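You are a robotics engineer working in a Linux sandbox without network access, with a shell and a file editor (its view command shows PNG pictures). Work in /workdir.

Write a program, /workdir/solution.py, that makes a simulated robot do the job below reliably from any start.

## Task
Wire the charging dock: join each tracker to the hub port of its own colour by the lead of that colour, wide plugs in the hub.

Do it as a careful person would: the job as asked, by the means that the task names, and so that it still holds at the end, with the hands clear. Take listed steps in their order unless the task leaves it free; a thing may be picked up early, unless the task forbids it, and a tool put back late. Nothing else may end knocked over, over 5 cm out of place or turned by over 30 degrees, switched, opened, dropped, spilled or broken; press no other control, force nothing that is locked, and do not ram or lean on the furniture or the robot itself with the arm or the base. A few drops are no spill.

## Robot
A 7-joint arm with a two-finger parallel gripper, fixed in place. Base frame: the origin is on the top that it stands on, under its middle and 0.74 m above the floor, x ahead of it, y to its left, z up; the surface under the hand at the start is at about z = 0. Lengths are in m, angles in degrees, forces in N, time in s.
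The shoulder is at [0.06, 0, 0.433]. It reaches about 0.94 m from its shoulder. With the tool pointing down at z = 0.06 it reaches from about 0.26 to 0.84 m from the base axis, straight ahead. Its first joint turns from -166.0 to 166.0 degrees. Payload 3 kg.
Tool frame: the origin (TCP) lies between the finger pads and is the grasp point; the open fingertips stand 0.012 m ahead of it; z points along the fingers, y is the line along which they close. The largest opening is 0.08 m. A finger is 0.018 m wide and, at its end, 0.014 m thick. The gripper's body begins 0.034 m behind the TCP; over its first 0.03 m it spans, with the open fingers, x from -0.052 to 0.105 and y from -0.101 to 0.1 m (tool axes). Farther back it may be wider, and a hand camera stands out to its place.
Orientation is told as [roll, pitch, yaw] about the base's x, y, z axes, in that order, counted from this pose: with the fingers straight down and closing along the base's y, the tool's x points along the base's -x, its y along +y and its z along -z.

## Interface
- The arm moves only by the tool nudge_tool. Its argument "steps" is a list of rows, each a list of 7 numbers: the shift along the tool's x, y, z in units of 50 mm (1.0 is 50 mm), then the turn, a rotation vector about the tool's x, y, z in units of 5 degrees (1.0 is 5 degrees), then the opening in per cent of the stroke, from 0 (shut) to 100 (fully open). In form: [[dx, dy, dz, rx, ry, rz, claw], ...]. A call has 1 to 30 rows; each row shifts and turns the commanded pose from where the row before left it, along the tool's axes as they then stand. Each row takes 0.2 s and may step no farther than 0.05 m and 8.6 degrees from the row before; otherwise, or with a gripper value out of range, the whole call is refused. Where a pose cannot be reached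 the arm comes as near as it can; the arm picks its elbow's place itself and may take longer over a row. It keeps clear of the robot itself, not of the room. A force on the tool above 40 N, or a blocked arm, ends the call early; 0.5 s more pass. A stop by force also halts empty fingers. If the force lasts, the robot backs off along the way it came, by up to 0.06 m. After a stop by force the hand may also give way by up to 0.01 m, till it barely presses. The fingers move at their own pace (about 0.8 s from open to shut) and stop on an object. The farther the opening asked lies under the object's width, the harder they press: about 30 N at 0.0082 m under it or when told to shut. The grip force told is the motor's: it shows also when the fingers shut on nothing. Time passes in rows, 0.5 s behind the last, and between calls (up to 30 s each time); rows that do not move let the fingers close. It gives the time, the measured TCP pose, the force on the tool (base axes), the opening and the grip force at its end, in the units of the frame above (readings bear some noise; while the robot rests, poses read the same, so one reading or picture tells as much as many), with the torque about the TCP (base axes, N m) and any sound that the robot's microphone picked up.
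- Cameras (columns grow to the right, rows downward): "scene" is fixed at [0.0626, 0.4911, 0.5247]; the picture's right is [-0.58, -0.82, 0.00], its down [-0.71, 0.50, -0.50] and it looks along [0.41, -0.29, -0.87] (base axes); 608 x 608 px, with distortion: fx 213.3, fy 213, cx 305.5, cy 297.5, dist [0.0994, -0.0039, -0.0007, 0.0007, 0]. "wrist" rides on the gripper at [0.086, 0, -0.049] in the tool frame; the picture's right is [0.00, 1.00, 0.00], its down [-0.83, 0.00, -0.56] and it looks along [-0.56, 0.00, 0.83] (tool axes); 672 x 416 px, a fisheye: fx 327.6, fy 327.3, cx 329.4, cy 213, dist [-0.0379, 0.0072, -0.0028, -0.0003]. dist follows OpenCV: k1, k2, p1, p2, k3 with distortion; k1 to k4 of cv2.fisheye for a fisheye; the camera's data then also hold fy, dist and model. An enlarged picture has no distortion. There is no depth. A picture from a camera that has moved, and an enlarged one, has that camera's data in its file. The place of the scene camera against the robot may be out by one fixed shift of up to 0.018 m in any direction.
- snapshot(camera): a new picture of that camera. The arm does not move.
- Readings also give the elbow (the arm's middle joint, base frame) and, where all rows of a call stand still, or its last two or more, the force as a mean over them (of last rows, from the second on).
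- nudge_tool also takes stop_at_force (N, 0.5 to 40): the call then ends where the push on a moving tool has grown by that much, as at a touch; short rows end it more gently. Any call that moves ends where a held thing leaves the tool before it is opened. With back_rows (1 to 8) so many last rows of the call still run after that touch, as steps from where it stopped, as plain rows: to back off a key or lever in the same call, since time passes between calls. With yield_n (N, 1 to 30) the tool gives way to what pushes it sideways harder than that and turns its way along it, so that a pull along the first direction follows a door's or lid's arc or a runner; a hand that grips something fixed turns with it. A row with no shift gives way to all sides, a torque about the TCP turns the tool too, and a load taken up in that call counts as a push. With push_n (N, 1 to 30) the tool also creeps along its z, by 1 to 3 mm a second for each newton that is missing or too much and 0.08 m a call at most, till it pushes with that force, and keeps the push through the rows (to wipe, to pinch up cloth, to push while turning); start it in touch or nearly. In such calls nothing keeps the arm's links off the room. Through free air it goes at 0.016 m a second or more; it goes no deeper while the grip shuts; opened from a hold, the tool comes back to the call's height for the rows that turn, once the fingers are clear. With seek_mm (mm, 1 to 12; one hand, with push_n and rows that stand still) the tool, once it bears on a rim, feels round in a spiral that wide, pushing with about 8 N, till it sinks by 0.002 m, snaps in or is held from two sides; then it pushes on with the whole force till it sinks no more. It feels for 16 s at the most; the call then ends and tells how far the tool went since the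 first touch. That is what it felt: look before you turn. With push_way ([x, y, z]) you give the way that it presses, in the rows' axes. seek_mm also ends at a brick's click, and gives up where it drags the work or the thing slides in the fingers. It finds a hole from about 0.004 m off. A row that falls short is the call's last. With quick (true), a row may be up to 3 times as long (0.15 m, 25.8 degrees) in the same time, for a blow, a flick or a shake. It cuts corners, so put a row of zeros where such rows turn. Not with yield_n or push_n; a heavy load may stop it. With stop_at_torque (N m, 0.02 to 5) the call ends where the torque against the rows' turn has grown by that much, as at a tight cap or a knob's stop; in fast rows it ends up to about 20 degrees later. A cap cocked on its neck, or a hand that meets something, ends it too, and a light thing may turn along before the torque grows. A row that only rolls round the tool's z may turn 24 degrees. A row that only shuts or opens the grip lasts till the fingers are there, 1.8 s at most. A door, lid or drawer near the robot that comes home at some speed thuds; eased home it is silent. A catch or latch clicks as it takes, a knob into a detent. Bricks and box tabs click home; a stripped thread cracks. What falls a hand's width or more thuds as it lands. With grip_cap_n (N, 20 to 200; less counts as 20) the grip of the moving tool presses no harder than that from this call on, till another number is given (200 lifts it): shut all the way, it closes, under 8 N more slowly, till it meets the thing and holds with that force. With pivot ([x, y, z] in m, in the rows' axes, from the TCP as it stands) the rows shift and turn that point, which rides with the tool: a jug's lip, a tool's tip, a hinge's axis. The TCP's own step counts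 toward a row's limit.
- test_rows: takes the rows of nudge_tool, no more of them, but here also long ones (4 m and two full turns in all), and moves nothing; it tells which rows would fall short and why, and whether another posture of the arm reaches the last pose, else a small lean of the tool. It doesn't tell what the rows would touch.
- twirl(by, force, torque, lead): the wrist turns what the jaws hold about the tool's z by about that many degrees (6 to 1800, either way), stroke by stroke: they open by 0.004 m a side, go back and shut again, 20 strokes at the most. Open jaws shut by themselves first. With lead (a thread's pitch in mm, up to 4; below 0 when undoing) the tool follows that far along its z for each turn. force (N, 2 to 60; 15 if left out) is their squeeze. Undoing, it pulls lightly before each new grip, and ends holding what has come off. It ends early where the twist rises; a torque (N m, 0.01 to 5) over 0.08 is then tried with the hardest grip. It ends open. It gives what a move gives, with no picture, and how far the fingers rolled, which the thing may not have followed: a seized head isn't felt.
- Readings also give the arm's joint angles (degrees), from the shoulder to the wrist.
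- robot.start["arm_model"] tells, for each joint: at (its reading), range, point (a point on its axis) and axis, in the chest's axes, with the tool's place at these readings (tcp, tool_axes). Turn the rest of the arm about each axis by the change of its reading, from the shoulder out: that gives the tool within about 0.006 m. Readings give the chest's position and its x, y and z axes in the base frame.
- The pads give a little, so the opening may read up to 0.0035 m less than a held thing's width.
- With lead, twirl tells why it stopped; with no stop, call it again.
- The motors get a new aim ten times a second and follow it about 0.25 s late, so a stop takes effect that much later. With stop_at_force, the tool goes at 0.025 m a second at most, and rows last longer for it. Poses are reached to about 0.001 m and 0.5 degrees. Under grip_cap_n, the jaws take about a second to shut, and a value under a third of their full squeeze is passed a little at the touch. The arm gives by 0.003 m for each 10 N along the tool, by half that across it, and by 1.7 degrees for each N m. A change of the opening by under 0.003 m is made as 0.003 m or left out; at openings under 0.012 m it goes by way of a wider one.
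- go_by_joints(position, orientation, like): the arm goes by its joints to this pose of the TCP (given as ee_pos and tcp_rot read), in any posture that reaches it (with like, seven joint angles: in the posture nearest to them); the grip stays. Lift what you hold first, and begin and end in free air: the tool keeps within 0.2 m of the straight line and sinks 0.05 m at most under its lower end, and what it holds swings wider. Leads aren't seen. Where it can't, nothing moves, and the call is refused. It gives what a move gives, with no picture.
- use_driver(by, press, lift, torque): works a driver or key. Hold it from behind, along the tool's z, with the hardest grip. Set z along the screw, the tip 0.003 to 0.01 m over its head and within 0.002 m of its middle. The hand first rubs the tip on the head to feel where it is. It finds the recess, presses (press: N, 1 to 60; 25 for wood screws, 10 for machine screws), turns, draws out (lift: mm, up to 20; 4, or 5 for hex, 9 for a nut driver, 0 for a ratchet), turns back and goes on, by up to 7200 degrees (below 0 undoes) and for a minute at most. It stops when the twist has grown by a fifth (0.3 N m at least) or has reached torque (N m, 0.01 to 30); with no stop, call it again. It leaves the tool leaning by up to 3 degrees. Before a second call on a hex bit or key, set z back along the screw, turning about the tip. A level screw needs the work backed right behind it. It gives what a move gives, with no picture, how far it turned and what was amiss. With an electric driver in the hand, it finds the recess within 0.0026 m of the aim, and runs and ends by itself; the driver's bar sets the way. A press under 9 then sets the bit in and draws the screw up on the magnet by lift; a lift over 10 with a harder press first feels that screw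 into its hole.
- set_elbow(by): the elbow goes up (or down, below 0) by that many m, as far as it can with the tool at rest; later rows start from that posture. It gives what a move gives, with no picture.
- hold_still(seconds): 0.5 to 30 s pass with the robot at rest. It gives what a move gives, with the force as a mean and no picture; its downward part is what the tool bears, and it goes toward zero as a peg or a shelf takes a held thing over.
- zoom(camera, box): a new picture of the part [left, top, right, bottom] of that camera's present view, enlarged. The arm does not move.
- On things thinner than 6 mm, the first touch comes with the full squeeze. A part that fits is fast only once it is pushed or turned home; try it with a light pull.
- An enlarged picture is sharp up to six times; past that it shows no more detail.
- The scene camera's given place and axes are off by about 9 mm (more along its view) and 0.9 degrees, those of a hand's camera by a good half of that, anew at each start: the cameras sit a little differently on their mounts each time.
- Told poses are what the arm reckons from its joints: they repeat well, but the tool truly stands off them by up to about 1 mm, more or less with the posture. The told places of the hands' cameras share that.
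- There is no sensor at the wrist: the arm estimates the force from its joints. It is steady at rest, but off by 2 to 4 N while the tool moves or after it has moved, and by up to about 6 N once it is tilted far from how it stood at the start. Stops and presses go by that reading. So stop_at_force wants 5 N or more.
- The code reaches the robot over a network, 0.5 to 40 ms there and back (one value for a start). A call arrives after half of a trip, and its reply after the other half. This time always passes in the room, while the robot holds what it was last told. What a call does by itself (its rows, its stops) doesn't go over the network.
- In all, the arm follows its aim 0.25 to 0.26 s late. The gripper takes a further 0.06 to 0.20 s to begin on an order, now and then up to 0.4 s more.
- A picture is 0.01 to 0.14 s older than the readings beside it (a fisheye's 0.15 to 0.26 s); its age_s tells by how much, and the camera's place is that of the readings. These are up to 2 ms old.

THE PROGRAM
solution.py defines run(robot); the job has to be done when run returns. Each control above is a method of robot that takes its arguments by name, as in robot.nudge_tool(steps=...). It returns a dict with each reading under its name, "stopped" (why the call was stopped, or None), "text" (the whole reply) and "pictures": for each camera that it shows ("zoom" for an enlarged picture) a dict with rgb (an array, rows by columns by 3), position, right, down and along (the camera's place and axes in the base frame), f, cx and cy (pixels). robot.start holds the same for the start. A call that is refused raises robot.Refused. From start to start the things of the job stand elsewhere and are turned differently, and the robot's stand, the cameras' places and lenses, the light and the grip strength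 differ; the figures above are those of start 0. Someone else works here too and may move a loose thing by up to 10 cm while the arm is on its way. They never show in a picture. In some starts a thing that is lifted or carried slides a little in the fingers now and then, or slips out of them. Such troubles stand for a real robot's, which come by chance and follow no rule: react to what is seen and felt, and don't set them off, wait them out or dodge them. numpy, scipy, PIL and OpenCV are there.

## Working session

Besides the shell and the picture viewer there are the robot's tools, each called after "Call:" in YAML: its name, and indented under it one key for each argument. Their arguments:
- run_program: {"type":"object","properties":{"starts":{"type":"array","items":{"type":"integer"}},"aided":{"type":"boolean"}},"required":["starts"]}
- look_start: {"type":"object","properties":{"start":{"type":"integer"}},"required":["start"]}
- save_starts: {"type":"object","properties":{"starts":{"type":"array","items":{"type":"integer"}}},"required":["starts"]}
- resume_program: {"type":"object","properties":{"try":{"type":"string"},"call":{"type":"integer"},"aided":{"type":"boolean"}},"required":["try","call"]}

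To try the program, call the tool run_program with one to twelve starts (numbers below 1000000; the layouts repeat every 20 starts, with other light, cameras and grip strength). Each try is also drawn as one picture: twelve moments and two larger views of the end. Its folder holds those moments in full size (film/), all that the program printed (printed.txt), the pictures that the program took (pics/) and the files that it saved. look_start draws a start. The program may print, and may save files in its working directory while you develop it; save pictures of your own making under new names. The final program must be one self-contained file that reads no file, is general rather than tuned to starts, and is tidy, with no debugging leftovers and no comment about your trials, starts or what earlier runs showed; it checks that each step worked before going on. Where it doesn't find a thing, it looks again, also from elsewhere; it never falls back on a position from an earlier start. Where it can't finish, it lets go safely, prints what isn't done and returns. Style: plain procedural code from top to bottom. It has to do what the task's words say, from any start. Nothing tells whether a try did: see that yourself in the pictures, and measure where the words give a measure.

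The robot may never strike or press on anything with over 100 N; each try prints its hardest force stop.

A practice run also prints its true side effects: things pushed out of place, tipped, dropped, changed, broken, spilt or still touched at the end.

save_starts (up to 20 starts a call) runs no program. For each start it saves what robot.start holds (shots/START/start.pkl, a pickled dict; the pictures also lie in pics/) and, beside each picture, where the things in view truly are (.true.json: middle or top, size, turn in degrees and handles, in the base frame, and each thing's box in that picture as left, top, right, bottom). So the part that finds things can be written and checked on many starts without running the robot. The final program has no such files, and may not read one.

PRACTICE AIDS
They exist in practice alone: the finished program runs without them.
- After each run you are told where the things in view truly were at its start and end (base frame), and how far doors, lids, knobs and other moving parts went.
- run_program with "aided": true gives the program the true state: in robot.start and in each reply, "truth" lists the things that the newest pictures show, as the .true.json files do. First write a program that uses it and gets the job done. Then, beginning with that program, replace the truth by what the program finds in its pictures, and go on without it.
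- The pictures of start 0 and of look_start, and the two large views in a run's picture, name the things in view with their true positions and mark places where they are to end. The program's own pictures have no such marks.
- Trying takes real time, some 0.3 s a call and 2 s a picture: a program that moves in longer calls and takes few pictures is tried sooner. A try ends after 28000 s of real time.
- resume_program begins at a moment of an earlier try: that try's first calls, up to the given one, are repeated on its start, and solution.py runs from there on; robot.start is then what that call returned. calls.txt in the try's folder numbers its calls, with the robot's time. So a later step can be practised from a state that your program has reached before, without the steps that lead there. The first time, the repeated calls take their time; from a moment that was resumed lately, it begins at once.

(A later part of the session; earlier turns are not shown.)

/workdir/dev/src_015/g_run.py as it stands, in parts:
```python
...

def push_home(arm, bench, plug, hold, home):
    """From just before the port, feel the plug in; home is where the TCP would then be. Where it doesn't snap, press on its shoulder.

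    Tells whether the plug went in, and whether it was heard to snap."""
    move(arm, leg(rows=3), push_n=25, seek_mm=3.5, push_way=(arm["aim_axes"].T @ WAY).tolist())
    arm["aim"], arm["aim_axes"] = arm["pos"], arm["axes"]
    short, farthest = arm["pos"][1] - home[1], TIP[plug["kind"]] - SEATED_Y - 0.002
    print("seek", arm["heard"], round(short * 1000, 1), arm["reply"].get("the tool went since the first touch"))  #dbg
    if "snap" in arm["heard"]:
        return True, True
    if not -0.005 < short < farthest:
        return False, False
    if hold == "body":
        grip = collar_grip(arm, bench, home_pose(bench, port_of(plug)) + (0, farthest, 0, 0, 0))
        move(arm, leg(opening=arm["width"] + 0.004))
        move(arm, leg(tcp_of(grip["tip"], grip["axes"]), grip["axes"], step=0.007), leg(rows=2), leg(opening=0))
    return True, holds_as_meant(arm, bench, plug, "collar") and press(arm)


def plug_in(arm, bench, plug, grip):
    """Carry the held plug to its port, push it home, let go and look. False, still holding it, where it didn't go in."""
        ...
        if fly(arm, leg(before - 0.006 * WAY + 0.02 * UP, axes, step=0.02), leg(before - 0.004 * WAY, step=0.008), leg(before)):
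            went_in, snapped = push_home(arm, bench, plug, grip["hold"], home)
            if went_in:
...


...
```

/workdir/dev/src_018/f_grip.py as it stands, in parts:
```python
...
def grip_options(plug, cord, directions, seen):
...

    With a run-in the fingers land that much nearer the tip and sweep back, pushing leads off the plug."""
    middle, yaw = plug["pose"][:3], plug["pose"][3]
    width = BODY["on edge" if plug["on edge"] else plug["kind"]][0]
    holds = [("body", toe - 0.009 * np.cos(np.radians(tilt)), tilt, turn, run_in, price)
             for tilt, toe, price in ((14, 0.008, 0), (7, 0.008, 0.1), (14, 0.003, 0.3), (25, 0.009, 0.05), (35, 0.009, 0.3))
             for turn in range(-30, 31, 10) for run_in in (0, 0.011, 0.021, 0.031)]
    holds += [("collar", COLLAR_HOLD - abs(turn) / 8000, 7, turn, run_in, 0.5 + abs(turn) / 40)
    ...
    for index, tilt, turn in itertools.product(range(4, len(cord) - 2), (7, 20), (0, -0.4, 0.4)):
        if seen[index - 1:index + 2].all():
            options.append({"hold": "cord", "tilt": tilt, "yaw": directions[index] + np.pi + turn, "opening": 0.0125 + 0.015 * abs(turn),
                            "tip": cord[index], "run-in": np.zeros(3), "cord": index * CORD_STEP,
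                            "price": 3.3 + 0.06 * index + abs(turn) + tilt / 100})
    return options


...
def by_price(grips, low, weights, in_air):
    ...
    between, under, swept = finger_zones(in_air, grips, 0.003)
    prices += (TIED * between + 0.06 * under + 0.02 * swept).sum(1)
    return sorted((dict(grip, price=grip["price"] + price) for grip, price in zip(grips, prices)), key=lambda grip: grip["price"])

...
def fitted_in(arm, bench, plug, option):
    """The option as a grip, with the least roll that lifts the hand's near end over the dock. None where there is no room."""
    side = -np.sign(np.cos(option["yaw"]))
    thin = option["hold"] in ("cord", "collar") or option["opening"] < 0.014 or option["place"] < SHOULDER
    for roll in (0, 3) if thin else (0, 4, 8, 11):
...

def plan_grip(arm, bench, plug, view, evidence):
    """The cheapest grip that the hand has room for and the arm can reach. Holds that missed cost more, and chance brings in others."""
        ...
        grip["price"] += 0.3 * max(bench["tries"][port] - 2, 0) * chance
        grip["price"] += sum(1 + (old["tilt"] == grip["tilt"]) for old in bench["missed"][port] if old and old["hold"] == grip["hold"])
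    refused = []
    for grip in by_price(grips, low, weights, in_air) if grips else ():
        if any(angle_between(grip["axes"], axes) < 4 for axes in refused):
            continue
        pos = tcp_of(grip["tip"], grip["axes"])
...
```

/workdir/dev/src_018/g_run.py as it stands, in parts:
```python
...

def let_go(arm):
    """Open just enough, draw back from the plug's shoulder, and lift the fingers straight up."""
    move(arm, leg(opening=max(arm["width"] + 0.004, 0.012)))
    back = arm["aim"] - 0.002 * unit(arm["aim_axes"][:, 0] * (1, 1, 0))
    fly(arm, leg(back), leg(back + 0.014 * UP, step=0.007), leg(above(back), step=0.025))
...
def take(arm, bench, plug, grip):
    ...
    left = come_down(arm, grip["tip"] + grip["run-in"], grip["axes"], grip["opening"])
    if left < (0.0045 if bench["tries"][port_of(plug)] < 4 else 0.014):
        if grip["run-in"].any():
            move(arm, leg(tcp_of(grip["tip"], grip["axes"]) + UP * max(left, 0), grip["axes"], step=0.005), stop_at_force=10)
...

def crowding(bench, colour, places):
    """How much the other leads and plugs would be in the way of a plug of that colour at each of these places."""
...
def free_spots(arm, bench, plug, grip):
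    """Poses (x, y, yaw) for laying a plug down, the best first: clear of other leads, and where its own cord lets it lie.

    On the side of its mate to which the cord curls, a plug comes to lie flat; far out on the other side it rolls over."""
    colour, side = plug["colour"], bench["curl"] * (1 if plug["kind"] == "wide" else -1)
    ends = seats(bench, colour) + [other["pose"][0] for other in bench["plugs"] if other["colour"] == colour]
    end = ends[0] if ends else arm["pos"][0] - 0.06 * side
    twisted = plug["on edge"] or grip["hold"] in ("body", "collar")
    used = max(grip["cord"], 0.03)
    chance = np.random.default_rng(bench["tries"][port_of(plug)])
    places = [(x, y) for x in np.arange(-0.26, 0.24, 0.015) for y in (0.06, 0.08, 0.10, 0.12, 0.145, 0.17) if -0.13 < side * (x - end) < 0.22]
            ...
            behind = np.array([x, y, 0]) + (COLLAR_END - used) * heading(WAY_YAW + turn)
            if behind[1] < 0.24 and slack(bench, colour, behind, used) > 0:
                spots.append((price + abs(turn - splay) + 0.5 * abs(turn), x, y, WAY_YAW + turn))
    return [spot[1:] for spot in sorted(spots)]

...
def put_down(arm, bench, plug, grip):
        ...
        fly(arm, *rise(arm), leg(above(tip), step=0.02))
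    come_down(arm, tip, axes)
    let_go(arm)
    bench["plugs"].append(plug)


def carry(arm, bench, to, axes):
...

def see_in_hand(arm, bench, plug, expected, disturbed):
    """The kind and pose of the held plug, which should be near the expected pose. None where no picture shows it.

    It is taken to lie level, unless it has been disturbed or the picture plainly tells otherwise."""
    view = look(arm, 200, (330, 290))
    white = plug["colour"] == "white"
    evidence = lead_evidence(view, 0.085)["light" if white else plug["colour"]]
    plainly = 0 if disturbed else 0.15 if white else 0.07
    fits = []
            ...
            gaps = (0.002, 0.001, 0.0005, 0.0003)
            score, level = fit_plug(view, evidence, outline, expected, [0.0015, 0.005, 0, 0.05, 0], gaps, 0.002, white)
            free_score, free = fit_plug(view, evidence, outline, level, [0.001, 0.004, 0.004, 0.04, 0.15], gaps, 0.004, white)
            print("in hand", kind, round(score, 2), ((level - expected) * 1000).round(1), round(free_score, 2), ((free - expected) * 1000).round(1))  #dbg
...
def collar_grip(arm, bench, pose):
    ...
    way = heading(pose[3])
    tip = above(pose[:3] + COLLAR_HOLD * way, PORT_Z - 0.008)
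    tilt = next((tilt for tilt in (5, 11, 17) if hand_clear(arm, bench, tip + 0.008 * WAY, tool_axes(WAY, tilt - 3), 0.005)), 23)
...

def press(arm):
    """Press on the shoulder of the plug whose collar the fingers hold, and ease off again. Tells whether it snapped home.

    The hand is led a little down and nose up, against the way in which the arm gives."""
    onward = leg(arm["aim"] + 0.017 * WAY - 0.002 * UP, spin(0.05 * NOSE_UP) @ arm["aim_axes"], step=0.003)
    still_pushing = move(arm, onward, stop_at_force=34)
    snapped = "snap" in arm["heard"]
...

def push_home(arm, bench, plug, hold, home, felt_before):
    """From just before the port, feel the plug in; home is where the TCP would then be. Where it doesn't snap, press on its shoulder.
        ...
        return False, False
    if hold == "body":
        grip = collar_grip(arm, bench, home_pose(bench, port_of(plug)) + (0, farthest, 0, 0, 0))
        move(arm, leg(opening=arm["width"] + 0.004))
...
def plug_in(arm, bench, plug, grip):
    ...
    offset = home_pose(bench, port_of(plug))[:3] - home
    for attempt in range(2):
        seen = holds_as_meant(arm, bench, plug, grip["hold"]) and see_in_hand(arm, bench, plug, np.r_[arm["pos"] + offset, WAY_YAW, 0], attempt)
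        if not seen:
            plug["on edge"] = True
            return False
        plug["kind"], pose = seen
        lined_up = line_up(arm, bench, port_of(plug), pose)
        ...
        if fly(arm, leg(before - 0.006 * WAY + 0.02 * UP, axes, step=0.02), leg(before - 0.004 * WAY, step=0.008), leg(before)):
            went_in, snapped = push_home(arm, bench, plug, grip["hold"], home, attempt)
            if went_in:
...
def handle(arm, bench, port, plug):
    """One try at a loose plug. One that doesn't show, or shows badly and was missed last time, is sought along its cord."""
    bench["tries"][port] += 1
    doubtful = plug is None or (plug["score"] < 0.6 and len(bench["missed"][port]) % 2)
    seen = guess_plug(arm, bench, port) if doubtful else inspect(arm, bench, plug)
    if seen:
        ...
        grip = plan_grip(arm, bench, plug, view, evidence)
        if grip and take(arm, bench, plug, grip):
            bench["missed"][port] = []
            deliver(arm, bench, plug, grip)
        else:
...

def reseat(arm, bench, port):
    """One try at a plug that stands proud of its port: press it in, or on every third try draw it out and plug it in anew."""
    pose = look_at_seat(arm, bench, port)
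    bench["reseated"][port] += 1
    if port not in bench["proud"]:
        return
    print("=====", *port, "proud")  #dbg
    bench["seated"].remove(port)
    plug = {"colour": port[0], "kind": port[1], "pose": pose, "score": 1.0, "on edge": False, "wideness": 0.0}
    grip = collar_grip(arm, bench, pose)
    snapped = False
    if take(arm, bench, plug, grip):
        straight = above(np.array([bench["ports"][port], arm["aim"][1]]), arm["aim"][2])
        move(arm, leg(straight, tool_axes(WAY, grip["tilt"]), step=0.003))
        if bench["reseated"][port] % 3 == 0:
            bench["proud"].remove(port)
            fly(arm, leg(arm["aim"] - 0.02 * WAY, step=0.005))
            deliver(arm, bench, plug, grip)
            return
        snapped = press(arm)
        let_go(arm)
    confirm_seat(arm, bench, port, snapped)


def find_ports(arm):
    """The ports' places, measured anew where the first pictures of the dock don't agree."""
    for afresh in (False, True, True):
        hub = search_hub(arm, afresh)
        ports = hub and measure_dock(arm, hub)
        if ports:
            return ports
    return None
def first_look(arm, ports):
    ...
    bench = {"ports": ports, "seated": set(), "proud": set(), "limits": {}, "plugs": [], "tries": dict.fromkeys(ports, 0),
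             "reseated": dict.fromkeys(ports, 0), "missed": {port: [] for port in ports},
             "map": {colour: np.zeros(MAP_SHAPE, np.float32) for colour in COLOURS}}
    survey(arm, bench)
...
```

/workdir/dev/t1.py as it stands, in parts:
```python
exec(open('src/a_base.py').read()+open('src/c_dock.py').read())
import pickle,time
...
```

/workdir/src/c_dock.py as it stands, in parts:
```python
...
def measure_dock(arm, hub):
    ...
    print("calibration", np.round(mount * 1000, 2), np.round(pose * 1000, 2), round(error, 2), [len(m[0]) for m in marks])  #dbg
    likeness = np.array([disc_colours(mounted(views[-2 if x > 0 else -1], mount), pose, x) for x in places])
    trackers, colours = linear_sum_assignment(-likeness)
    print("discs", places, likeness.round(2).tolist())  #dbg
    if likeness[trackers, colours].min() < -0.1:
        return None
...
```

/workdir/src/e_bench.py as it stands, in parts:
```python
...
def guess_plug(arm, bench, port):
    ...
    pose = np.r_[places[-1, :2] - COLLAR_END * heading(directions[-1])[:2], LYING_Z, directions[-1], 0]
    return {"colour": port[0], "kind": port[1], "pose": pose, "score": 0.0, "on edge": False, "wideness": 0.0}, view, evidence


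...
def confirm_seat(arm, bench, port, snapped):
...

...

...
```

```bash
cd /workdir; cat > /tmp/ed.py <<'E'
def sub(f,a,b):
    s=open(f).read(); assert s.count(a)==1,(f,a,s.count(a)); open(f,'w').write(s.replace(a,b))
E
python3 - <<'E'
exec(open('/tmp/ed.py').read())
G,F,B='src/g_run.py','src/f_grip.py','src/e_bench.py'
sub(G,'''def let_go(arm):
    """Open just enough, draw back from the plug's shoulder, and lift the fingers straight up."""
    move(arm, leg(opening=max(arm["width"] + 0.004, 0.012)))
''','''def let_go(arm, least=0.012):
    """Open just enough, draw back from the plug's shoulder, and lift the fingers straight up."""
    move(arm, leg(opening=max(arm["width"] + 0.004, least)))
''')
sub(G,'''    if left < (0.0045 if bench["tries"][port_of(plug)] < 4 else 0.014):
''','''    sweeps = np.linalg.norm(grip["run-in"]) > 0.005
    if left < (0.002 if sweeps else 0.0045) * (1 if bench["tries"][port_of(plug)] < 4 else 3):
''')
sub(G,'''def crowding(bench''','''def roll_over(arm, grip):
    """Tip a plug off its edge: the shut fingertips press on one of its upper corners and draw that aside."""
    if come_down(arm, grip["tip"], grip["axes"], 0.0) < 0.016:
        aside = np.sign(grip["roll"]) * np.cross(heading(grip["yaw"]), UP)
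        move(arm, leg(arm["aim"] + 0.018 * aside, step=0.0012), push_n=6, push_way=(arm["aim_axes"].T @ -UP).tolist())
        arm["aim"] = arm["pos"]
    fly(arm, leg(arm["aim"] + 0.014 * UP, step=0.005), leg(above(arm["aim"]), opening=0.022, step=0.02))


def crowding(bench''')
sub(G,'''    """Poses (x, y, yaw) for laying a plug down, the best first: clear of other leads, and where its own cord lets it lie.

    On the side of its mate to which the cord curls, a plug comes to lie flat; far out on the other side it rolls over."""
    colour, side = plug["colour"], bench["curl"] * (1 if plug["kind"] == "wide" else -1)
    ends = seats(bench, colour) + [other["pose"][0] for other in bench["plugs"] if other["colour"] == colour]
    end = ends[0] if ends else arm["pos"][0] - 0.06 * side
    twisted = plug["on edge"] or grip["hold"] in ("body", "collar")
''','''    """Poses (x, y, yaw) for laying a plug down, the best first: clear of other leads, and where its own cord lets it lie.

    The plug stays on its side of its mate, as each crossing of the two twists the cord."""
    colour, side = plug["colour"], bench["curl"] * (1 if plug["kind"] == "wide" else -1)
    ends = seats(bench, colour) + [other["pose"][0] for other in bench["plugs"] if other["colour"] == colour]
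    end = ends[0] if ends else plug["pose"][0] - 0.06 * side
    if side * (plug["pose"][0] - end) < -0.03:
        side = -side
''')
sub(G,'''6 * np.hypot(x - arm["pos"][0], y - arm["pos"][1]) + 3 * abs(x - bench["ports"][port_of(plug)]) \\
            + 3 * np.exp(-(gap / 0.04) ** 2) + np.interp(gap, (-0.13, 0.05), (1 + 7 * twisted, 0))
''','''6 * np.linalg.norm(plug["pose"][:2] - (x, y)) + 3 * abs(x - bench["ports"][port_of(plug)]) \\
            + 3 * np.exp(-(gap / 0.04) ** 2) + np.interp(gap, (-0.13, 0.05), (5, 0))
''')
sub(G,'''            if behind[1] < 0.24 and slack(bench, colour, behind, used) > 0:
                spots.append((price + abs(turn - splay) + 0.5 * abs(turn), x, y, WAY_YAW + turn))
''','''            spare = slack(bench, colour, behind, used)
            if behind[1] < 0.24 and spare > 0:
                spots.append((price + abs(turn - splay) + 0.5 * abs(turn) + 25 * max(0.08 - spare, 0), x, y, WAY_YAW + turn))
''')
sub(G,'''    come_down(arm, tip, axes)
    let_go(arm)
    bench["plugs"].append(plug)
''','''    come_down(arm, tip, axes)
    let_go(arm, 0.012 if grip["hold"] == "cord" else 0.022)
    bench["plugs"].append(plug)
    bench["moved"] = port_of(plug)
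''')
sub(G,'''def see_in_hand(arm, bench, plug, expected, disturbed):
    """The kind and pose of the held plug, which should be near the expected pose. None where no picture shows it.

    It is taken to lie level, unless it has been disturbed or the picture plainly tells otherwise."""
''','''def see_in_hand(arm, bench, plug, expected, doubted):
    """The kind and pose of the held plug, which should be near the expected pose. None where no picture shows it.

    It is taken to lie level, unless that is doubted or the picture plainly tells otherwise."""
''')
sub(G,'''plainly = 0 if disturbed else''','''plainly = 0 if doubted else''')
sub(G,'''expected, [0.0015, 0.005, 0, 0.05, 0], gaps''','''expected, level_play(0.0015, 0.005, 0.05), gaps''')
sub(G,'''level, [0.001, 0.004, 0.004, 0.04, 0.15], gaps''','''level, np.diag([0.001, 0.004, 0.004, 0.04, 0.15]), gaps''')
sub(G,'''above(pose[:3] + COLLAR_HOLD * way, PORT_Z - 0.008)''','''pose[:3] + COLLAR_HOLD * way - 0.008 * UP''')
sub(G,'''def press(arm):
    """Press on the shoulder of the plug whose collar the fingers hold, and ease off again. Tells whether it snapped home.

    The hand is led a little down and nose up, against the way in which the arm gives."""
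    onward = leg(arm["aim"] + 0.017 * WAY - 0.002 * UP, spin(0.05 * NOSE_UP) @ arm["aim_axes"], step=0.003)
''','''def press(arm, travel=0.017):
    """Press the held plug into its port, hard, and ease off again. Tells whether it snapped home.

    The hand is led a little down and nose up, against the way in which the arm gives."""
    onward = leg(arm["aim"] + travel * (WAY - 0.12 * UP), spin(3 * travel * NOSE_UP) @ arm["aim_axes"], step=0.003)
''')
s=open(G).read(); a=s.index('def push_home'); b=s.index('    if hold == "body":\n        grip = collar_grip')
s=s[:a]+'''def push_home(arm, bench, plug, hold, home):
    """From just before the port, feel the plug in; home is where the TCP would then be. Where it doesn't snap, press on its shoulder.

    A plug that swivels in the fingers may sit in a stiff port's mouth unfelt, so one that didn't sink is pressed along its line.
    Tells whether the plug went in, and whether it was heard to snap."""
    farthest, axes = TIP[plug["kind"]] - SEATED_Y - 0.002, arm["aim_axes"]
    move(arm, leg(rows=3), push_n=25, seek_mm=3.5, push_way=(axes.T @ WAY).tolist())
    arm["aim"], arm["aim_axes"] = arm["pos"], arm["axes"]
    short = arm["pos"][1] - home[1]
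    print("seek", arm["heard"], round(short * 1000, 1), arm["reply"].get("the tool went since the first touch"))  #dbg
    if "snap" in arm["heard"]:
        return True, True
    if short > farthest - 0.0005:
        move(arm, leg(home - short * WAY, axes, step=0.001))
        if press(arm, short + (0.004 if hold == "body" else 0.012)):
            return True, True
        short = arm["pos"][1] - home[1] + 0.0005
    if not -0.005 < short < farthest:
        return False, False
'''+s[b:]
open(G,'w').write(s)
sub(G,'''    for attempt in range(2):
        seen = holds_as_meant(arm, bench, plug, grip["hold"]) and see_in_hand(arm, bench, plug, np.r_[arm["pos"] + offset, WAY_YAW, 0], attempt)
        if not seen:
            plug["on edge"] = True
            return False
''','''    for doubted in (False, True, False):
        seen = holds_as_meant(arm, bench, plug, grip["hold"]) and see_in_hand(arm, bench, plug, np.r_[arm["pos"] + offset, WAY_YAW, 0], doubted)
        if not seen:
            plug["on edge"] = grip["hold"] == "collar"
            return False
''')
sub(G,'''grip["hold"], home, attempt)''','''grip["hold"], home)''')
sub(G,'''                let_go(arm)
                confirm_seat(''','''                let_go(arm)
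                bench["limits"][port_of(plug)] = 0.0
                confirm_seat(''')
sub(G,'''    bench["tries"][port] += 1
''','''    bench["tries"][port] += 1
    bench["moved"] = None
''')
sub(G,'''        if grip and take(arm, bench, plug, grip):
            bench["missed"][port] = []
''','''        if grip and grip["hold"] == "tipping":
            roll_over(arm, grip)
            bench["missed"][port].append(grip)
            bench["moved"] = port
        elif grip and take(arm, bench, plug, grip):
            bench["missed"][port] = []
''')
s=open(G).read(); a=s.index('def reseat'); b=s.index('def find_ports')
s=s[:a]+'''def reseat(arm, bench, port):
    """One try at a plug that isn't known to be home: press it in, or on every third try draw it out and plug it in anew.

    Where the fingers missed it, it may droop from its port; then it is taken lower down and laid on the bench."""
    pose = look_at_seat(arm, bench, port)
    bench["reseated"][port] += 1
    if port not in bench["proud"]:
        return
    print("=====", *port, "proud")  #dbg
    bench["seated"].remove(port)
    droop = 0.008 * (len(bench["missed"][port]) % 3)
    plug = {"colour": port[0], "kind": port[1], "pose": pose - (0, 0, droop, 0, 0), "score": 1.0, "on edge": False, "wideness": 0.0}
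    grip = collar_grip(arm, bench, plug["pose"])
    snapped = False
    if take(arm, bench, plug, grip):
        bench["missed"][port] = []
        straight = above(np.array([bench["ports"][port], arm["aim"][1]]), arm["aim"][2])
        move(arm, leg(straight, tool_axes(WAY, grip["tilt"]), step=0.003))
        if droop or bench["reseated"][port] % 3 == 0:
            bench["proud"].remove(port)
            fly(arm, leg(arm["aim"] - 0.02 * WAY, step=0.005))
            deliver(arm, bench, plug, dict(grip, hold="any") if droop else grip)
            return
        snapped = press(arm)
        let_go(arm)
    else:
        bench["missed"][port].append(grip)
    confirm_seat(arm, bench, port, snapped)


'''+s[b:]
open(G,'w').write(s)
sub(G,'''"missed": {port: [] for port in ports},
''','''"missed": {port: [] for port in ports}, "moved": None,
''')
sub(B,'''    """Look at a plug that was just pushed in, and note how far out it may show from now on. One that snapped is trusted more."""
    bench["seated"].add(port)
    bench["limits"][port] = SEATED_Y + (0.003 if snapped else 0.0016 if bench["reseated"][port] else 0)
''','''    """Look at a plug that was just pushed, and note how far out it may show from now on. It isn't home before it has snapped."""
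    bench["seated"].add(port)
    if snapped:
        bench["limits"][port] = SEATED_Y + 0.003
''')
sub(B,'''    """Lead by lead from the hub outward, since finished leads crowd the bench before the hub. A plug that gives trouble waits."""
''','''    """Lead by lead from the hub outward, since finished leads crowd the bench before the hub.

    A plug that was just moved comes first, and one that gives trouble waits."""
''')
sub(B,'''        return (bench["tries"][port_of(plug)] // 5 + (plug["score"] < 0.5), -len(seats(bench, plug["colour"])),
                abs(middle), first_end_price(bench, plug))
''','''        tries = bench["tries"][port_of(plug)]
        return (port_of(plug) != bench["moved"], tries // 5 + (tries > 0 and plug["score"] < 0.5),
                -len(seats(bench, plug["colour"])), abs(middle), first_end_price(bench, plug))
''')
sub(B,'''    return {"colour": port[0], "kind": port[1], "pose": pose, "score": 0.0, "on edge": False, "wideness": 0.0}, view, evidence
''','''    return {"colour": port[0], "kind": port[1], "pose": pose, "score": 0.0, "on edge": False, "wideness": 0.0,
            "hidden cord": min(CORD_LENGTH - CORD_STEP * len(places), 0.08)}, view, evidence
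''')
sub(F,'''    With a run-in the fingers land that much nearer the tip and sweep back, pushing leads off the plug."""
''','''    With a run-in the fingers land that much nearer the tip and sweep back, pushing leads off the plug, which may slide along.
    A plug that stands on its edge may also be tipped over where it is."""
''')
sub(F,'''("body", toe - 0.009 * np.cos(np.radians(tilt)), tilt, turn, run_in, price)''','''("body", min(toe, 0.005 if run_in else 1) - 0.009 * np.cos(np.radians(tilt)), tilt, turn, run_in, price)''')
sub(F,'''for run_in in (0, 0.011, 0.021, 0.031)]''','''for run_in in (0, 0.014, 0.024, 0.034)]''')
sub(F,'''        if seen[index - 1:index + 2].all():
''','''        if seen[index - 1:index + 2].all() and cord[index][1] < 0.232:
''')
sub(F,'''"cord": index * CORD_STEP,
                            "price": 3.3 + 0.06 * index + abs(turn) + tilt / 100})
''','''"cord": index * CORD_STEP + plug.get("hidden cord", 0),
                            "price": 3.3 + 0.06 * index + abs(turn) + tilt / 100})
    for side, reverse in itertools.product((-1, 1), (0, 1)) if plug["on edge"] else ():
        options.append({"hold": "tipping", "place": 0.0, "tilt": 2, "side": side, "roll": 16 * side * (1 - 2 * reverse),
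                        "yaw": yaw + np.pi * reverse, "opening": 0.0, "tip": middle, "run-in": np.zeros(3), "cord": 0.0, "price": 1.0})
''')
sub(F,'''    prices += (TIED * between + 0.06 * under + 0.02 * swept).sum(1)
''','''    prices += TIED * between.sum(1) + (under + swept / 3) @ np.interp(in_air[:, 1], (0.07, 0.11), (0.18, 0.06))
''')
sub(F,'''    side = -np.sign(np.cos(option["yaw"]))
''','''    if option["hold"] == "tipping":
        grip = dict(option, axes=tool_axes(heading(option["yaw"]), option["tilt"], option["roll"]))
        room = all(hand_clear(arm, bench, grip["tip"] + shift, grip["axes"], 0.0) for shift in box_corners((-0.018, 0.018), (-0.018, 0.018), (0.004,)))
        return grip if room and not beyond_the_dock(grip["tip"], grip["axes"]) and grip["tip"][1] < 0.215 else None
    side = -np.sign(np.cos(option["yaw"]))
''')
sub(F,'''        grip["price"] += sum(1 + (old["tilt"] == grip["tilt"]) for old in bench["missed"][port] if old and old["hold"] == grip["hold"])
''','''        grip["price"] += sum(likeness(grip, old) for old in bench["missed"][port] if old)
''')
sub(F,'''def plan_grip(''','''def likeness(grip, old):
    """What it adds to the price of a grip that the old one did no good."""
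    if grip["hold"] != old["hold"]:
        return 0
    return 4 * (grip["side"] == old["side"]) if grip["hold"] == "tipping" else 1 + (grip["tilt"] == old["tilt"])


def plan_grip(''')
sub(F,'''        if any(angle_between(grip["axes"], axes) < 4 for axes in refused):
''','''        if grip["price"] > 12 + bench["tries"][port] or any(angle_between(grip["axes"], axes) < 4 for axes in refused):
''')
sub('src/c_dock.py','''    likeness = np.array([disc''','''    matches = np.array([disc''')
s=open('src/c_dock.py').read(); open('src/c_dock.py','w').write(s.replace('(-likeness)','(-matches)').replace('likeness.round','matches.round').replace('if likeness[','if matches['))
E
dev/mk.sh; cat dev/ord.sh dev/fv.sh dev/ff.py; cat dev/fake.py; cat dev/phys.py
```

```text
1537 solution.py
#!/bin/bash
# ord.sh NAME "order" starts...
cd /workdir; n=$1; o=$2; shift 2
if [ -n "$o" ]; then export SET="$SET
ORDER='$o'.split(); next_plug=lambda bench: min((p for p in bench['plugs'] if bench['tries'][port_of(p)]<MOST_TRIES), key=lambda p: ORDER.index(p['colour'][0]+p['kind'][0])+10*(bench['tries'][port_of(p)]//4), default=None)"; fi
LIMIT=${LIMIT:-420} python3 dev/fake.py /tmp/$n "$@" > /tmp/$n.log 2>&1
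#!/bin/bash
# compact stand-in trace
grep -v '^  #' $1/$2.txt | grep -v '^in hand\|^seek snap\|^{\|^survey\|^seat' | awk '/^=====/{printf "\n%s ", substr($0,7); next}{printf "| %s ", $0}' | sed 's/  */ /g; s/ False//; s/step \[-\?0. -\?0.\] //; s/out \[-\?0. -\?0.\] //; s/ refused 0//; s/run-in 0 //; s/roll 0 //; s/turn 0 //' | cut -c1-${3:-230}; echo
import sys,pickle,cv2,numpy as np
# film of a stand-in run: ff.py DIR START [first [count]]
F=[cv2.imdecode(i,1) for i in pickle.load(open(f'{sys.argv[1]}/{sys.argv[2]}.pkl','rb'))]
a=int(sys.argv[3]) if len(sys.argv)>3 else 0; F=F[a:a+(int(sys.argv[4]) if len(sys.argv)>4 else 15)]
while len(F)%3: F.append(0*F[0])
cv2.imwrite('/tmp/m.png',cv2.resize(np.vstack([np.hstack(F[i:i+3]) for i in range(0,len(F),3)]),None,fx=.8,fy=.8,interpolation=cv2.INTER_AREA))
"""Run the program's sources on my own cable model. usage: fake.py OUTDIR START..."""
import sys; sys.path.insert(0,'dev')
import os; os.environ['OMP_NUM_THREADS']=os.environ['OPENBLAS_NUM_THREADS']='1'
from phys import *
import contextlib,traceback
np.set_printoptions(suppress=True,linewidth=170,legacy='1.25')
class Robot:
    Refused=Exception; has=False
    def __init__(s,n):
        rg=np.random.default_rng(n); f=rg.uniform(.8,1.25) if n>=20 else 1
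        s.w=w=World(n,seed=n//20*n,EI=PAR['EI']*f); s.o=np.array([w.hx,w.fy,0]); s.p,s.A=w.pose(); s.t=0; s.n=0; s.op=.03; s.film=[]; s.hard=0; s.stiff=set(); s.start=s.rep(); s.pops=0
    def rep(s,stopped=None,quiet=False):
        w=s.w; p,A=w.pose(); F=w.force(); s.n+=1; wd=w.width(); wd=wd-.0007 if s.op==0 and wd>.008 else wd-.0008 if s.op==0 and wd>.004 else max(wd-.002,.0015*s.has) if s.op==0 else wd
        r=dict(t=round(s.t,1),ee_pos=(p+s.o).tolist(),tcp_rot=Rot.from_matrix(A@TD).as_euler('xyz',degrees=True).tolist(),force=F.tolist(),gripper_width=round(wd,4),stopped=stopped,text='')
        if w.heard: r['heard']=w.heard; s.pops+=w.heard.count('pop')
        print('  #%d %.0f'%(s.n,s.t),(p*1000).round(1),np.round(r['tcp_rot']),'F',F.round(),'w',round(wd*1000,1),w.heard,stopped or ''); w.heard=''; return r
    def test_rows(s,steps):
        A=s.A; ok=True; h=None
        for r in steps:
            A=A@Rot.from_rotvec(np.radians(np.array(r[3:6])*5)).as_matrix(); g=np.degrees(np.arctan2(A[1,0],A[0,0]))
            h=(g+252)%360-252 if h is None else h+(g-h+180)%360-180; ok&=-215<h<65
        return {'text':'every row is in reach' if ok else 'would fall short'}
    def held(s):
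        w=s.w; p,A=w.pose()
        if s.op>0 or w.width()<.002: return None
        k=min(w.eq,key=lambda k:np.linalg.norm(w.plug(*k)[0]-p-A[:,2]*.008-A[:,0]*.008)); return k if np.linalg.norm(w.plug(*k)[0]-p)<.05 else None
    def near_port(s,k):
        w=s.w; p,R=w.plug(*k); tip=p+R[:,0]*TP[k[1]]
        for q,u in PORTS.items():
            e=np.array([u,0,.034])-tip
            if q[1]==k[1] and np.hypot(e[0],e[2])<.0037 and e[1]>-.008 and R[1,0]<-.975 and abs(R[2,2])>.96: return q,e
        return None,None
    def nudge_tool(s,steps,stop_at_force=None,push_n=None,seek_mm=None,push_way=None,**o):
        assert 1<=len(steps)<=30; w=s.w; s.t+=.5; d=w.d
        if seek_mm:
            s.t+=3; k=s.held(); q,e=s.near_port(k) if k else (None,None)
            if q is None or q!=k:
                w.run(.2); print('   [no port]',k,q); return s.rep()
            w.run(.2,d.ctrl[:6]+np.r_[e*[1,0,1],0,0,0]); p,R=w.plug(*k)
            w.run(.5,d.ctrl[:6]+np.r_[0,.0138-p[1],0,0,0,0],stop=lambda:np.linalg.norm(w.force())>15); w.run(.1); p,R=w.plug(*k); s.p,s.A=w.pose()
            if p[1]<.0155:
                w.fresh=k; w.m.site_quat[w.m.site('s'+k[0]+k[1]).id]=Rot.from_matrix(Rot.from_euler('z',-90,degrees=True).as_matrix()*[1,np.sign(R[2,2]),np.sign(R[2,2])]).as_quat(scalar_first=True)
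                d.eq_active[w.eq[k]]=1; site=w.m.site_pos[w.m.site('s'+k[0]+k[1]).id]; site[1]=.014
                if w.rg.random()<float(os.environ.get('STIFF',0)): s.stiff.add(k); site[1]=.017; w.run(.2,d.ctrl[:6]+np.r_[0,.003,0,0,0,0]); s.p,s.A=w.pose()
                else: w.heard+='snap'; s.stiff.discard(k)
                w.run(.1); return s.rep('it sank')
            d.ctrl[:6]=w.six(s.p,s.A); return s.rep('it sank')
        if stop_at_force and stop_at_force>30:
            k=s.held(); s.t+=2
            if k in s.stiff and w.rg.random()<.6: s.stiff.discard(k); w.m.site_pos[w.m.site('s'+k[0]+k[1]).id][1]=.014; w.fresh=k; w.heard+='snap'; w.run(.2,d.ctrl[:6]-np.r_[0,.003,0,0,0,0]); s.p,s.A=w.pose()
            return s.rep('the force on the tool changed')
        P=[]; p,A=s.p,s.A
        for r in steps:
            r=np.array(r); assert np.linalg.norm(r[:3])<=1.0001 and np.linalg.norm(r[3:6])*5<=8.6 and 0<=r[6]<=100.001,r
            p=p+A@r[:3]*.05; A=A@Rot.from_rotvec(np.radians(r[3:6]*5)).as_matrix(); P.append((p,A,r[6]*.0008,np.linalg.norm(r[:3])*.05))
        F0=w.force(); lim=lambda:np.linalg.norm(w.force())>40 or (stop_at_force and np.linalg.norm(w.force()-F0)>stop_at_force)
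        shut=s.op>0 and steps[-1][6]==0
        if steps[0][6]>0: w.pinch(False)
        had=s.op==0 and w.width()>.003; ran=False; sink=np.zeros(3)
        for p,A,op,dist in P:
            T=max(.2,dist/.025) if stop_at_force else .2
            if dist<1e-6 and abs(op-s.op)>1e-4: T=max(.2,abs(op-w.width())*10+.25)
            s.t+=T; s.op=op; here=d.qpos[w.q+2]
            if min(here,p[2])>.08 and not w.touching() and w.calm>.4: w.jump(p,A,op); s.p,s.A=p,A; continue
            if push_n: way=A@np.array(push_way if push_way is not None else [0,0,1]); sink=sink+way*np.clip(push_n-w.force()@way,-8,8)*.0002; p=p+sink
            ran=True; w.calm=0 if w.touching() else w.calm+T
            if not w.run(T*(.5 if stop_at_force else 1),w.six(p,A),op,lim):
                print('   [touch]',*{(w.m.body(w.m.geom_bodyid[c.geom[0]]).name,w.m.body(w.m.geom_bodyid[c.geom[1]]).name,tuple((c.pos*1000).round().tolist())) for c in d.contact if set(c.geom)&w.hg}); f=np.linalg.norm(w.force()); s.hard=max(s.hard,f); s.p,s.A=w.pose(); w.run(.15,w.six(s.p,s.A)); return s.rep('the force on the tool changed' if f<40 else 'passed its limit')
            s.p,s.A=p,A
            if had and op==0 and w.width()<.001: return s.rep('the held thing left the tool')
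        if ran: w.run(.2,w=s.op)
        if shut: h=w.pinch(True); s.has=bool(h); print('   [held]',*h)
        w.fresh=getattr(w,'fresh',None) if s.op==0 else None
        return s.rep()
    def snapshot(s,camera): return {'pictures':{'wrist':s.zoom(camera,[128,0,544,416])['pictures']['zoom']}}
    def zoom(s,camera,box):
        p,A=s.w.pose(); c=p+A@np.array([0.0855,0.0,-0.0495]); A=A@CAX; dx,dy=((box[0]+box[2])/2-330)/327,((box[1]+box[3])/2-213)/327; A=A@Rot.from_rotvec([-dy,dx,0]).as_matrix(); f=336/np.tan((box[2]-box[0])/2/327)
        def proj(Q): q=(Q-c)@A; return q[:,:2]/np.maximum(q[:,2:],1e-3)*f+335.5,q[:,2]
        s.t+=.7; return {'pictures':{'zoom':dict(position=c+s.o,right=A[:,0],down=A[:,1],along=A[:,2],f=f,cx=335.5,cy=335.5,rgb=s.w.paint(proj,c,(672,672),f))}}
World.calm=1
def one(out,n,code):
    t0=time.time(); G={}
    with open(f'{out}/{n}.txt','w',buffering=1) as f, contextlib.redirect_stdout(f):
        r=Robot(n); exec(compile(code,'solution.py','exec'),G); G["LIMIT"]=int(os.environ.get("LIMIT",1200)); exec(os.environ.get("SET",""),G)
        G['find_ports']=lambda arm:(G['work_from'](arm,r.o,np.eye(3)),dict(PORTS))[1]
        def in_hand(arm,bench,plug,expected,*_):
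            for k in G['missing'](bench,plug['colour']):
                p,R=r.w.plug(plug['colour'],k); pose=np.r_[p,np.arctan2(R[1,0],R[0,0]),np.arcsin(R[2,0])]; e=pose-expected
                if np.linalg.norm(e[:3])<.014 and abs(e[3])<.25 and abs(e[4])<.45 and abs(R[2,1])<.3: print('in hand',k,(e*1000).round(1)); return k,pose+r.w.rg.normal(size=5)*[.0003,.001,.001,.01,.02]
        G['see_in_hand']=in_hand
        def shot(label):
            im=r.w.top()[:,:,::-1].copy(); cv2.putText(im,f'{len(r.film)} {label}',(5,282),0,.6,(0,0,0),2); r.film.append(im)
        def pr(*a,**k):
            if str(a[0]).startswith('====='): shot(f'{a[1]} {a[2]}'); a=(a[0],len(r.film)-1)+a[1:]
            print(*a,**k)
        G['print']=pr; err=''
        try: G['run'](r)
        except Exception: traceback.print_exc(file=f); err='ERROR'
        shot('end')
    F=r.film; pickle.dump([cv2.imencode('.png',i)[1] for i in F],open(f'{out}/{n}.pkl','wb'))
    left=[c[0]+k[0] for (c,k),e in r.w.eq.items() if not r.w.d.eq_active[e] or (c,k) in r.stiff]
    print(n,'OK ' if not left else 'FAIL '+' '.join(left),err,'ops',len(F)-1,'pops',r.pops,'t %.0f hard %.0f cpu %.0f'%(r.t,r.hard,time.time()-t0),flush=True)
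if __name__=='__main__':
    out=sys.argv[1]; os.makedirs(out,exist_ok=True); code=''.join(open(f).read() for f in sorted(glob.glob('src/[a-z]_*.py'))); open(out+'/code.py','w').write(code)
    from multiprocessing import Pool
    with Pool(2,maxtasksperchild=1) as p: p.starmap(one,[(out,int(n),code) for n in sys.argv[2:]],1)
"""My own rough cable model, for comparing handling orders."""
import sys,glob,time,pickle,os; sys.path.insert(0,'dev')
import numpy as np, mujoco, cv2
from scipy.spatial.transform import Rotation as Rot
cv2.setNumThreads(1)
PORTS={('green','wide'):-0.058,('red','wide'):-0.029,('yellow','wide'):0,('white','wide'):0.029,('blue','wide'):0.058,('green','narrow'):-0.262,('white','narrow'):-0.19,('blue','narrow'):-0.118,('red','narrow'):0.118,('yellow','narrow'):0.19}
RGB={'red':(220,50,45),'yellow':(230,200,30),'green':(40,160,50),'blue':(40,100,220),'white':(235,235,235)}
CAX=np.array([[0.0,1.0,0.0],[-0.8274,0.0,-0.5616],[-0.5616,0.0,0.8274]]).T
TD=np.diag([-1.,1,-1]); W={'wide':.0079,'narrow':.0059}; TP={'wide':.0225,'narrow':.020}
PAR=dict(EI=2.8e-4,rho=0.016,plug=0.0075,mu=0.5,tau=0.08,rest=1.0,fl=0.0,N=17,L=0.34,dt=0.004,yld=float(os.environ.get('YLD',.32)))
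def layouts():
    if os.path.exists('dev/layouts.pkl'): return pickle.load(open('dev/layouts.pkl','rb'))
    from lay import layout
    known={2:(.275,.271),4:(.375,.271),5:(.375,.271),6:(.325,.221),9:(.275,.221),14:(.375,.271),16:(.375,.271),17:(.375,.271)}
    out={}
    for n in range(20):
        d,hx,fy,_=layout(n); hx,fy=known.get(n,(hx,fy))
        out[n]=(hx,fy,{(c,k):(d[f'{k} {c} plug']['centre'][0]-hx,d[f'{k} {c} plug']['centre'][1]-fy,np.radians(d[f'{k} {c} plug']['yaw']+90)) for c,k in PORTS})
    pickle.dump(out,open('dev/layouts.pkl','wb')); return out
def plug_xml(c,k,s,P):
    w=W[k]; m=P['plug']
    return f'<geom name="{c}{k}" type="box" size=".013 {w} .0045" mass="{m}" class="l"/><geom type="box" pos="{s*(TP[k]+.013)/2} 0 0" size="{(TP[k]-.013)/2} {w-.002} .002" mass="{m/5}" class="t"/><geom type="capsule" fromto="{-s*.014} 0 0 {-s*.020} 0 0" size=".0027" mass="{m/10}" class="l"/>'
def build(cols,hx,fy,P):
    N=P['N']; l=P['L']/N; k=P['EI']/l; x=''; eq=''
    for c in cols:
        s=f'<body name="{c}wide"><freejoint/>'+plug_xml(c,'wide',-1,P)
        J=f'<joint type="ball" stiffness="{k}" damping="{k*P["tau"]}" frictionloss="{P["fl"]}" armature="2e-7" %s/>'
        for i in range(N): s+=f'<body name="{c}{i}" pos="{.0225 if i==0 else l} 0 0">'+J%''+f'<geom type="capsule" fromto="0 0 0 {l} 0 0" size=".0018" mass="{P["rho"]*l}" class="l"/>'
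        s+=f'<body name="{c}narrow" pos="{l+.0225} 0 0">'+J%'pos="-.0225 0 0"'+plug_xml(c,'narrow',1,P)+'</body>'*(N+2); x+=s
        for kk in W: eq+=f'<weld name="{c}{kk}" site1="s{c}{kk}" site2="p{c}{kk}" active="false" solref=".008 1" solimp=".9995 .9999 .001" torquescale="1"/>'
        x=x.replace(f'<geom name="{c}wide"',f'<site name="p{c}wide" euler="0 0 180"/><geom name="{c}wide"').replace(f'<geom name="{c}narrow"',f'<site name="p{c}narrow"/><geom name="{c}narrow"')
        x+=''.join(f'<site name="s{c}{kk}" pos="{PORTS[c,kk]} .0140 .034" euler="0 0 -90"/>' for kk in W)
    dock='<geom class="d" pos="0 -.0505 .028" size=".078 .05 .028"/><geom class="d" pos="-.036 -.03 .003" size=".265 .036 .003"/>'+''.join(f'<geom class="d" pos="{u} -.0325 .028" size=".032 .032 .027"/>' for (c,kk),u in PORTS.items() if kk=='narrow')
    dock+=f'<geom class="d" pos="-.433 .172 .053" size=".045 .043 .053"/><geom class="d" pos="-.48 .1 .005" size=".135 .12 .005"/><geom class="d" pos="{.055-hx} {.12-fy} .08" size=".1 .1 .02"/>'
    fing=''.join(f'<body name="f{s}" gravcomp="1"><joint name="f{s}" type="slide" axis="0 {s} 0" range="0 .04" damping="60" armature="1"/><geom class="h" pos="0 {s*.007} .003" size=".009 .007 .009"/><geom class="h" pos="0 {s*.0115} -.020" size=".0095 .009 .014" friction=".4"/></body>' for s in (-1,1))
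    return mujoco.MjModel.from_xml_string(f'''<mujoco><size memory="60M"/><option timestep="{P['dt']}" integrator="implicitfast" cone="elliptic" impratio="5" iterations="25" tolerance="1e-6" jacobian="sparse"/>
<default><geom solref=".004 1" solimp=".97 .995 .0005" friction="{P['mu']} .003 .0001"/><default class="l"><geom contype="1" conaffinity="15"/></default><default class="t"><geom contype="8" conaffinity="0"/></default>
<default class="d"><geom type="box" contype="2" conaffinity="0"/></default><default class="h"><geom type="box" contype="4" conaffinity="10" friction="1.0 .005 .0001" condim="4" mass=".03" priority="1" solimp=".995 .9995 .0005"/></default></default>
<worldbody><geom name="table" type="box" pos="-.21 -.1 -.05" size=".5 .35 .05" contype="3" conaffinity="8"/><geom type="plane" pos="0 0 -.74" size="3 3 1" contype="2" conaffinity="8"/>{dock}{x}
<body name="hand" gravcomp="1">{''.join(f'<joint name="{n}" type="slide" axis="{a}" damping="250"/>' for n,a in zip("xyz",("1 0 0","0 1 0","0 0 1")))}{''.join(f'<joint name="{n}" axis="{a}" damping="1.8" armature=".01"/>' for n,a in zip("cba",("0 0 1","0 1 0","1 0 0")))}
<inertial pos="0 0 0" mass="1" diaginertia=".003 .003 .003"/><body name="tool" quat="0 0 1 0" gravcomp="1"><geom class="h" pos="0 0 -.064" size=".024 .1 .03" friction=".4"/><geom class="h" pos=".092 0 -.060" size=".016 .022 .012" euler="0 -34 0" friction=".4"/>{fing}</body></body></worldbody>
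<equality>{eq}{''.join(f'<weld name="g{i}" body1="tool" body2="{cols[0]}wide" active="false" solref=".008 1" solimp=".998 .9995 .001" torquescale=".05"/>' for i in range(3))}<joint joint1="f1" joint2="f-1" solref=".004 1" solimp=".99 .999 .001"/></equality>
<actuator>{''.join(f'<position joint="{n}" kp="5000"/>' for n in "xyz")}{''.join(f'<position joint="{n}" kp="34"/>' for n in "cba")}<position joint="f1" kp="6000" forcerange="-12 12"/></actuator></mujoco>''')
class World:
    def __init__(s,n,seed=0,cols=None,**par):
        s.P=P=dict(PAR,**par); s.hx,s.fy,pl=layouts()[n%20]; s.cols=cols or list(RGB); s.rg=rg=np.random.default_rng(seed)
        s.m=m=build(s.cols,s.hx,s.fy,P); s.d=d=mujoco.MjData(m); N=P['N']; l=P['L']/N
        for j,c in enumerate(rg.permutation(s.cols)):
            x,y,h=pl[c,'wide']; a=m.jnt_qposadr[m.body(c+'wide').jntadr[0]]
            if seed: x,y=x+rg.normal()*.004,max(y+rg.normal()*.004,.03)
            d.qpos[a:a+3]=x,y,.005+.0065*j; d.qpos[a+3:a+7]=np.cos((h+np.pi)/2),0,0,np.sin((h+np.pi)/2)
            ang=np.clip(((np.arange(N)+.5)*l-(P['L']-.094)/2)/.03,0,np.pi); dd=np.diff(np.r_[0,ang,np.pi])
            for i,t in enumerate(dd):
                d.qpos[a+7+4*i:a+11+4*i]=np.cos(t/2),0,0,np.sin(t/2); t*=P['rest']; m.qpos_spring[a+7+4*i:a+11+4*i]=np.cos(t/2),0,0,np.sin(t/2)
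        s.q=m.joint('x').qposadr[0]; s.v=m.joint('x').dofadr[0]; s.eq={(c,k):m.equality(c+k).id for c in s.cols for k in W}; s.heard=''
        s.hg=set(np.where(m.geom_contype==4)[0]); s.ip=s.v; s.pull={k:0 for k in s.eq}; s.hold={k:rg.uniform(9,16) for k in s.eq}
        s.jump(np.array([0,.15,.2]),Rot.from_euler('ZYX',[90,30,0],degrees=True).as_matrix()@TD,.03); s.run(.6)
    def six(s,p,A):
        e=Rot.from_matrix(A@TD).as_euler('ZYX'); e[0]=(e[0]+np.radians(60))%(2*np.pi)-np.radians(60); return np.r_[p,e]
    def jump(s,p,A,w):
        s.d.ctrl[:6]=s.d.qpos[s.q:s.q+6]=s.six(p,A); s.d.ctrl[6]=s.d.qpos[s.q+6]=s.d.qpos[s.q+7]=w/2; s.d.qvel[s.v:]=0; mujoco.mj_forward(s.m,s.d)
    def pose(s): q=s.d.qpos[s.q:s.q+6]; return q[:3].copy(),Rot.from_euler('ZYX',q[3:]).as_matrix()@TD
    def width(s): return max(0,s.d.qpos[s.q+6]+s.d.qpos[s.q+7])
    def force(s): return -s.d.qfrc_constraint[s.v:s.v+3]
    def touching(s): g=s.d.contact.geom; return bool(np.isin(g,list(s.hg)).any())
    def run(s,T,to=None,w=None,stop=None):
        d=s.d; n=max(1,int(round(T/.02))); c0=d.ctrl[:6].copy(); sub=int(round(.02/s.P['dt']))
        for i in range(n):
            if to is not None: d.ctrl[:6]=c0+(to-c0)*(i+1)/n
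            if w is not None: d.ctrl[6]+=np.clip((w/2 if w>1e-4 else -.003)-d.ctrl[6],-.001,.001)
            mujoco.mj_step(s.m,d,sub)
            if s.P['yld']:
                if not hasattr(s,'J'): s.J=s.m.jnt_qposadr[s.m.jnt_type==1][:,None]+np.array([1,2,3,0])
                q,r=d.qpos[s.J],s.m.qpos_spring[s.J]; over=np.abs((q*r).sum(1))<np.cos(s.P['yld']/2)
                if over.any():
                    R=Rot.from_quat(r[over]); v=(R.inv()*Rot.from_quat(q[over])).as_rotvec(); n_=np.linalg.norm(v,axis=1,keepdims=True)
                    s.m.qpos_spring[s.J[over]]=(R*Rot.from_rotvec(v*(1-s.P['yld']/n_))).as_quat()
            for k,e in s.eq.items():
                if d.eq_active[e] and k!=getattr(s,'fresh',None):
                    r=np.where((d.efc_type==0)&(d.efc_id==e))[0]; f=np.linalg.norm(d.efc_force[r[:3]])
                    s.pull[k]+=.4*(f-s.pull[k])
                    if s.pull[k]>s.hold[k]*(1 if s.width()<.017 or d.qpos[s.q+2]>.07 else 5) and (abs(d.efc_force[r[2]])<.8*f or d.qpos[s.q+2]>.06): d.eq_active[e]=0; s.heard+='pop'; s.pull[k]=0; print('   [pop]',k)
            if stop and stop(): return False
        return True
    def pinch(s,on):
        m,d=s.m,s.d; E=[m.equality(f'g{i}').id for i in range(3)]
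        for e in E: d.eq_active[e]=0
        if not on: return []
        F=[m.body(f'f{i}').id for i in (-1,1)]; B=m.geom_bodyid[d.contact.geom]; t=m.body('tool').id
        side=[{int(b[0]+b[1]-f) for b,c in zip(B,d.contact) if f in b and c.dist<0 and abs(c.frame[:3]@d.xmat[t].reshape(3,3)[:,1])>.8} for f in F]
        both=[b for b in side[0]&side[1] if b and b not in F]; both.sort(key=lambda b:-m.body_mass[b]); seen=set(); out=[]
        for b in both:
            if m.body_rootid[b] in seen or len(out)==3: continue
            seen.add(m.body_rootid[b]); e=E[len(out)]; out.append(m.body(b).name); m.eq_obj2id[e]=b; R0,R1=d.xmat[t].reshape(3,3),d.xmat[b].reshape(3,3)
            m.eq_data[e,:3]=0; m.eq_data[e,3:6]=(d.xpos[b]-d.xpos[t])@R0; m.eq_data[e,6:10]=Rot.from_matrix(R0.T@R1).as_quat(scalar_first=True); m.eq_data[e,10]=1 if m.body_mass[b]>.004 else .02; d.eq_active[e]=1
        return out
    def plug(s,c,k):
        t=s.d.site('p'+c+k); return t.xpos.copy(),t.xmat.reshape(3,3).copy()
    def brief(s,c,k):
        p,R=s.plug(c,k); return np.r_[p[:2]*1000,(np.degrees(np.arctan2(R[1,0],R[0,0]))+270)%360-180]
    def cord(s,c):
        p,R=s.plug(c,'narrow'); return np.array([s.d.body(f'{c}{i}').xpos for i in range(s.P['N'])]+[p-R[:,0]*.0225])
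    def paint(s,proj,eye,shape,f):
        im=np.full(shape+(3,),(185,190,205),np.uint8); B=lambda *a:np.array(np.meshgrid(*a)).reshape(3,-1).T
        def poly(Q,col,convex=True):
            p,z=proj(Q)
            if (z>.008).any(): cv2.fillConvexPoly(im,cv2.convexHull(np.clip(p[z>.008]*16,-4e5,4e5).astype(np.int32)),col,cv2.LINE_AA,4)
        poly(B(np.linspace(-.7,.29,34),np.linspace(-.3,.25,23),[0]),(150,150,147))
        poly(B([-.3,.23],[-.07,.006],[0,.006]),(60,60,65))
        poly(B([-.078,.078],[-.1,0],[.006,.056]),(105,108,118))
        for (c,k),u in PORTS.items():
            if k=='narrow': poly(B([u-.032,u+.032],[-.064,0],[.006,.055]),(70,70,76))
        for (c,k),u in PORTS.items(): poly(B([u-.011,u+.011],[-.022,-.002] if k=='wide' else [-.04,-.02],[.056]),RGB[c])
        it=[]
        for c in s.cols:
            C=s.cord(c); C=np.vstack([C[:1],np.c_[.75*C[:-1]+.25*C[1:],.25*C[:-1]+.75*C[1:]].reshape(-1,3),C[-1:]])
            for a,b in zip(C,C[1:]): it.append(((a[2]+b[2])/2+.0018,np.vstack([a+OCT,b+OCT]),RGB[c]))
            for k in W:
                p,R=s.plug(c,k); w=W[k]
                it.append((p[2]+.002,B([.013,TP[k]],[-w+.002,w-.002],[-.0015,.0015])@R.T+p,(100,100,100)))
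                it.append((p[2]+.0021,np.vstack([OCT*[0,1.85,1.85]-[.013,0,0],OCT*[0,1.3,1.3]-[.0225,0,0]])@R.T+p,RGB[c]))
                it.append((p[2]+.0035,B([-.013,.013],[-w,w],[-.0037,.0037])@R.T+p,RGB[c]))
        p,A=s.pose(); h=s.width()/2+.0002
        for sd in (-1,1): it.append((p[2]-.012,B([-.009,.009],[sd*h,sd*(h+.014)],[-.03,.012])@A.T+p,(40,40,42)))
        for _,Q,col in sorted(it,key=lambda t:t[0]): poly(Q,col)
        return im
    def top(s):
        return s.paint(lambda Q:(np.c_[(.30-Q[:,0])*900,(Q[:,1]+.035)*900],np.ones(len(Q))),None,(290,600),0)
OCT=np.array([[np.cos(a)*np.cos(b),np.sin(a)*np.cos(b),np.sin(b)] for a in np.arange(8)*np.pi/4 for b in (-.8,0,.8)]+[[0,0,1],[0,0,-1]])*.0018
```

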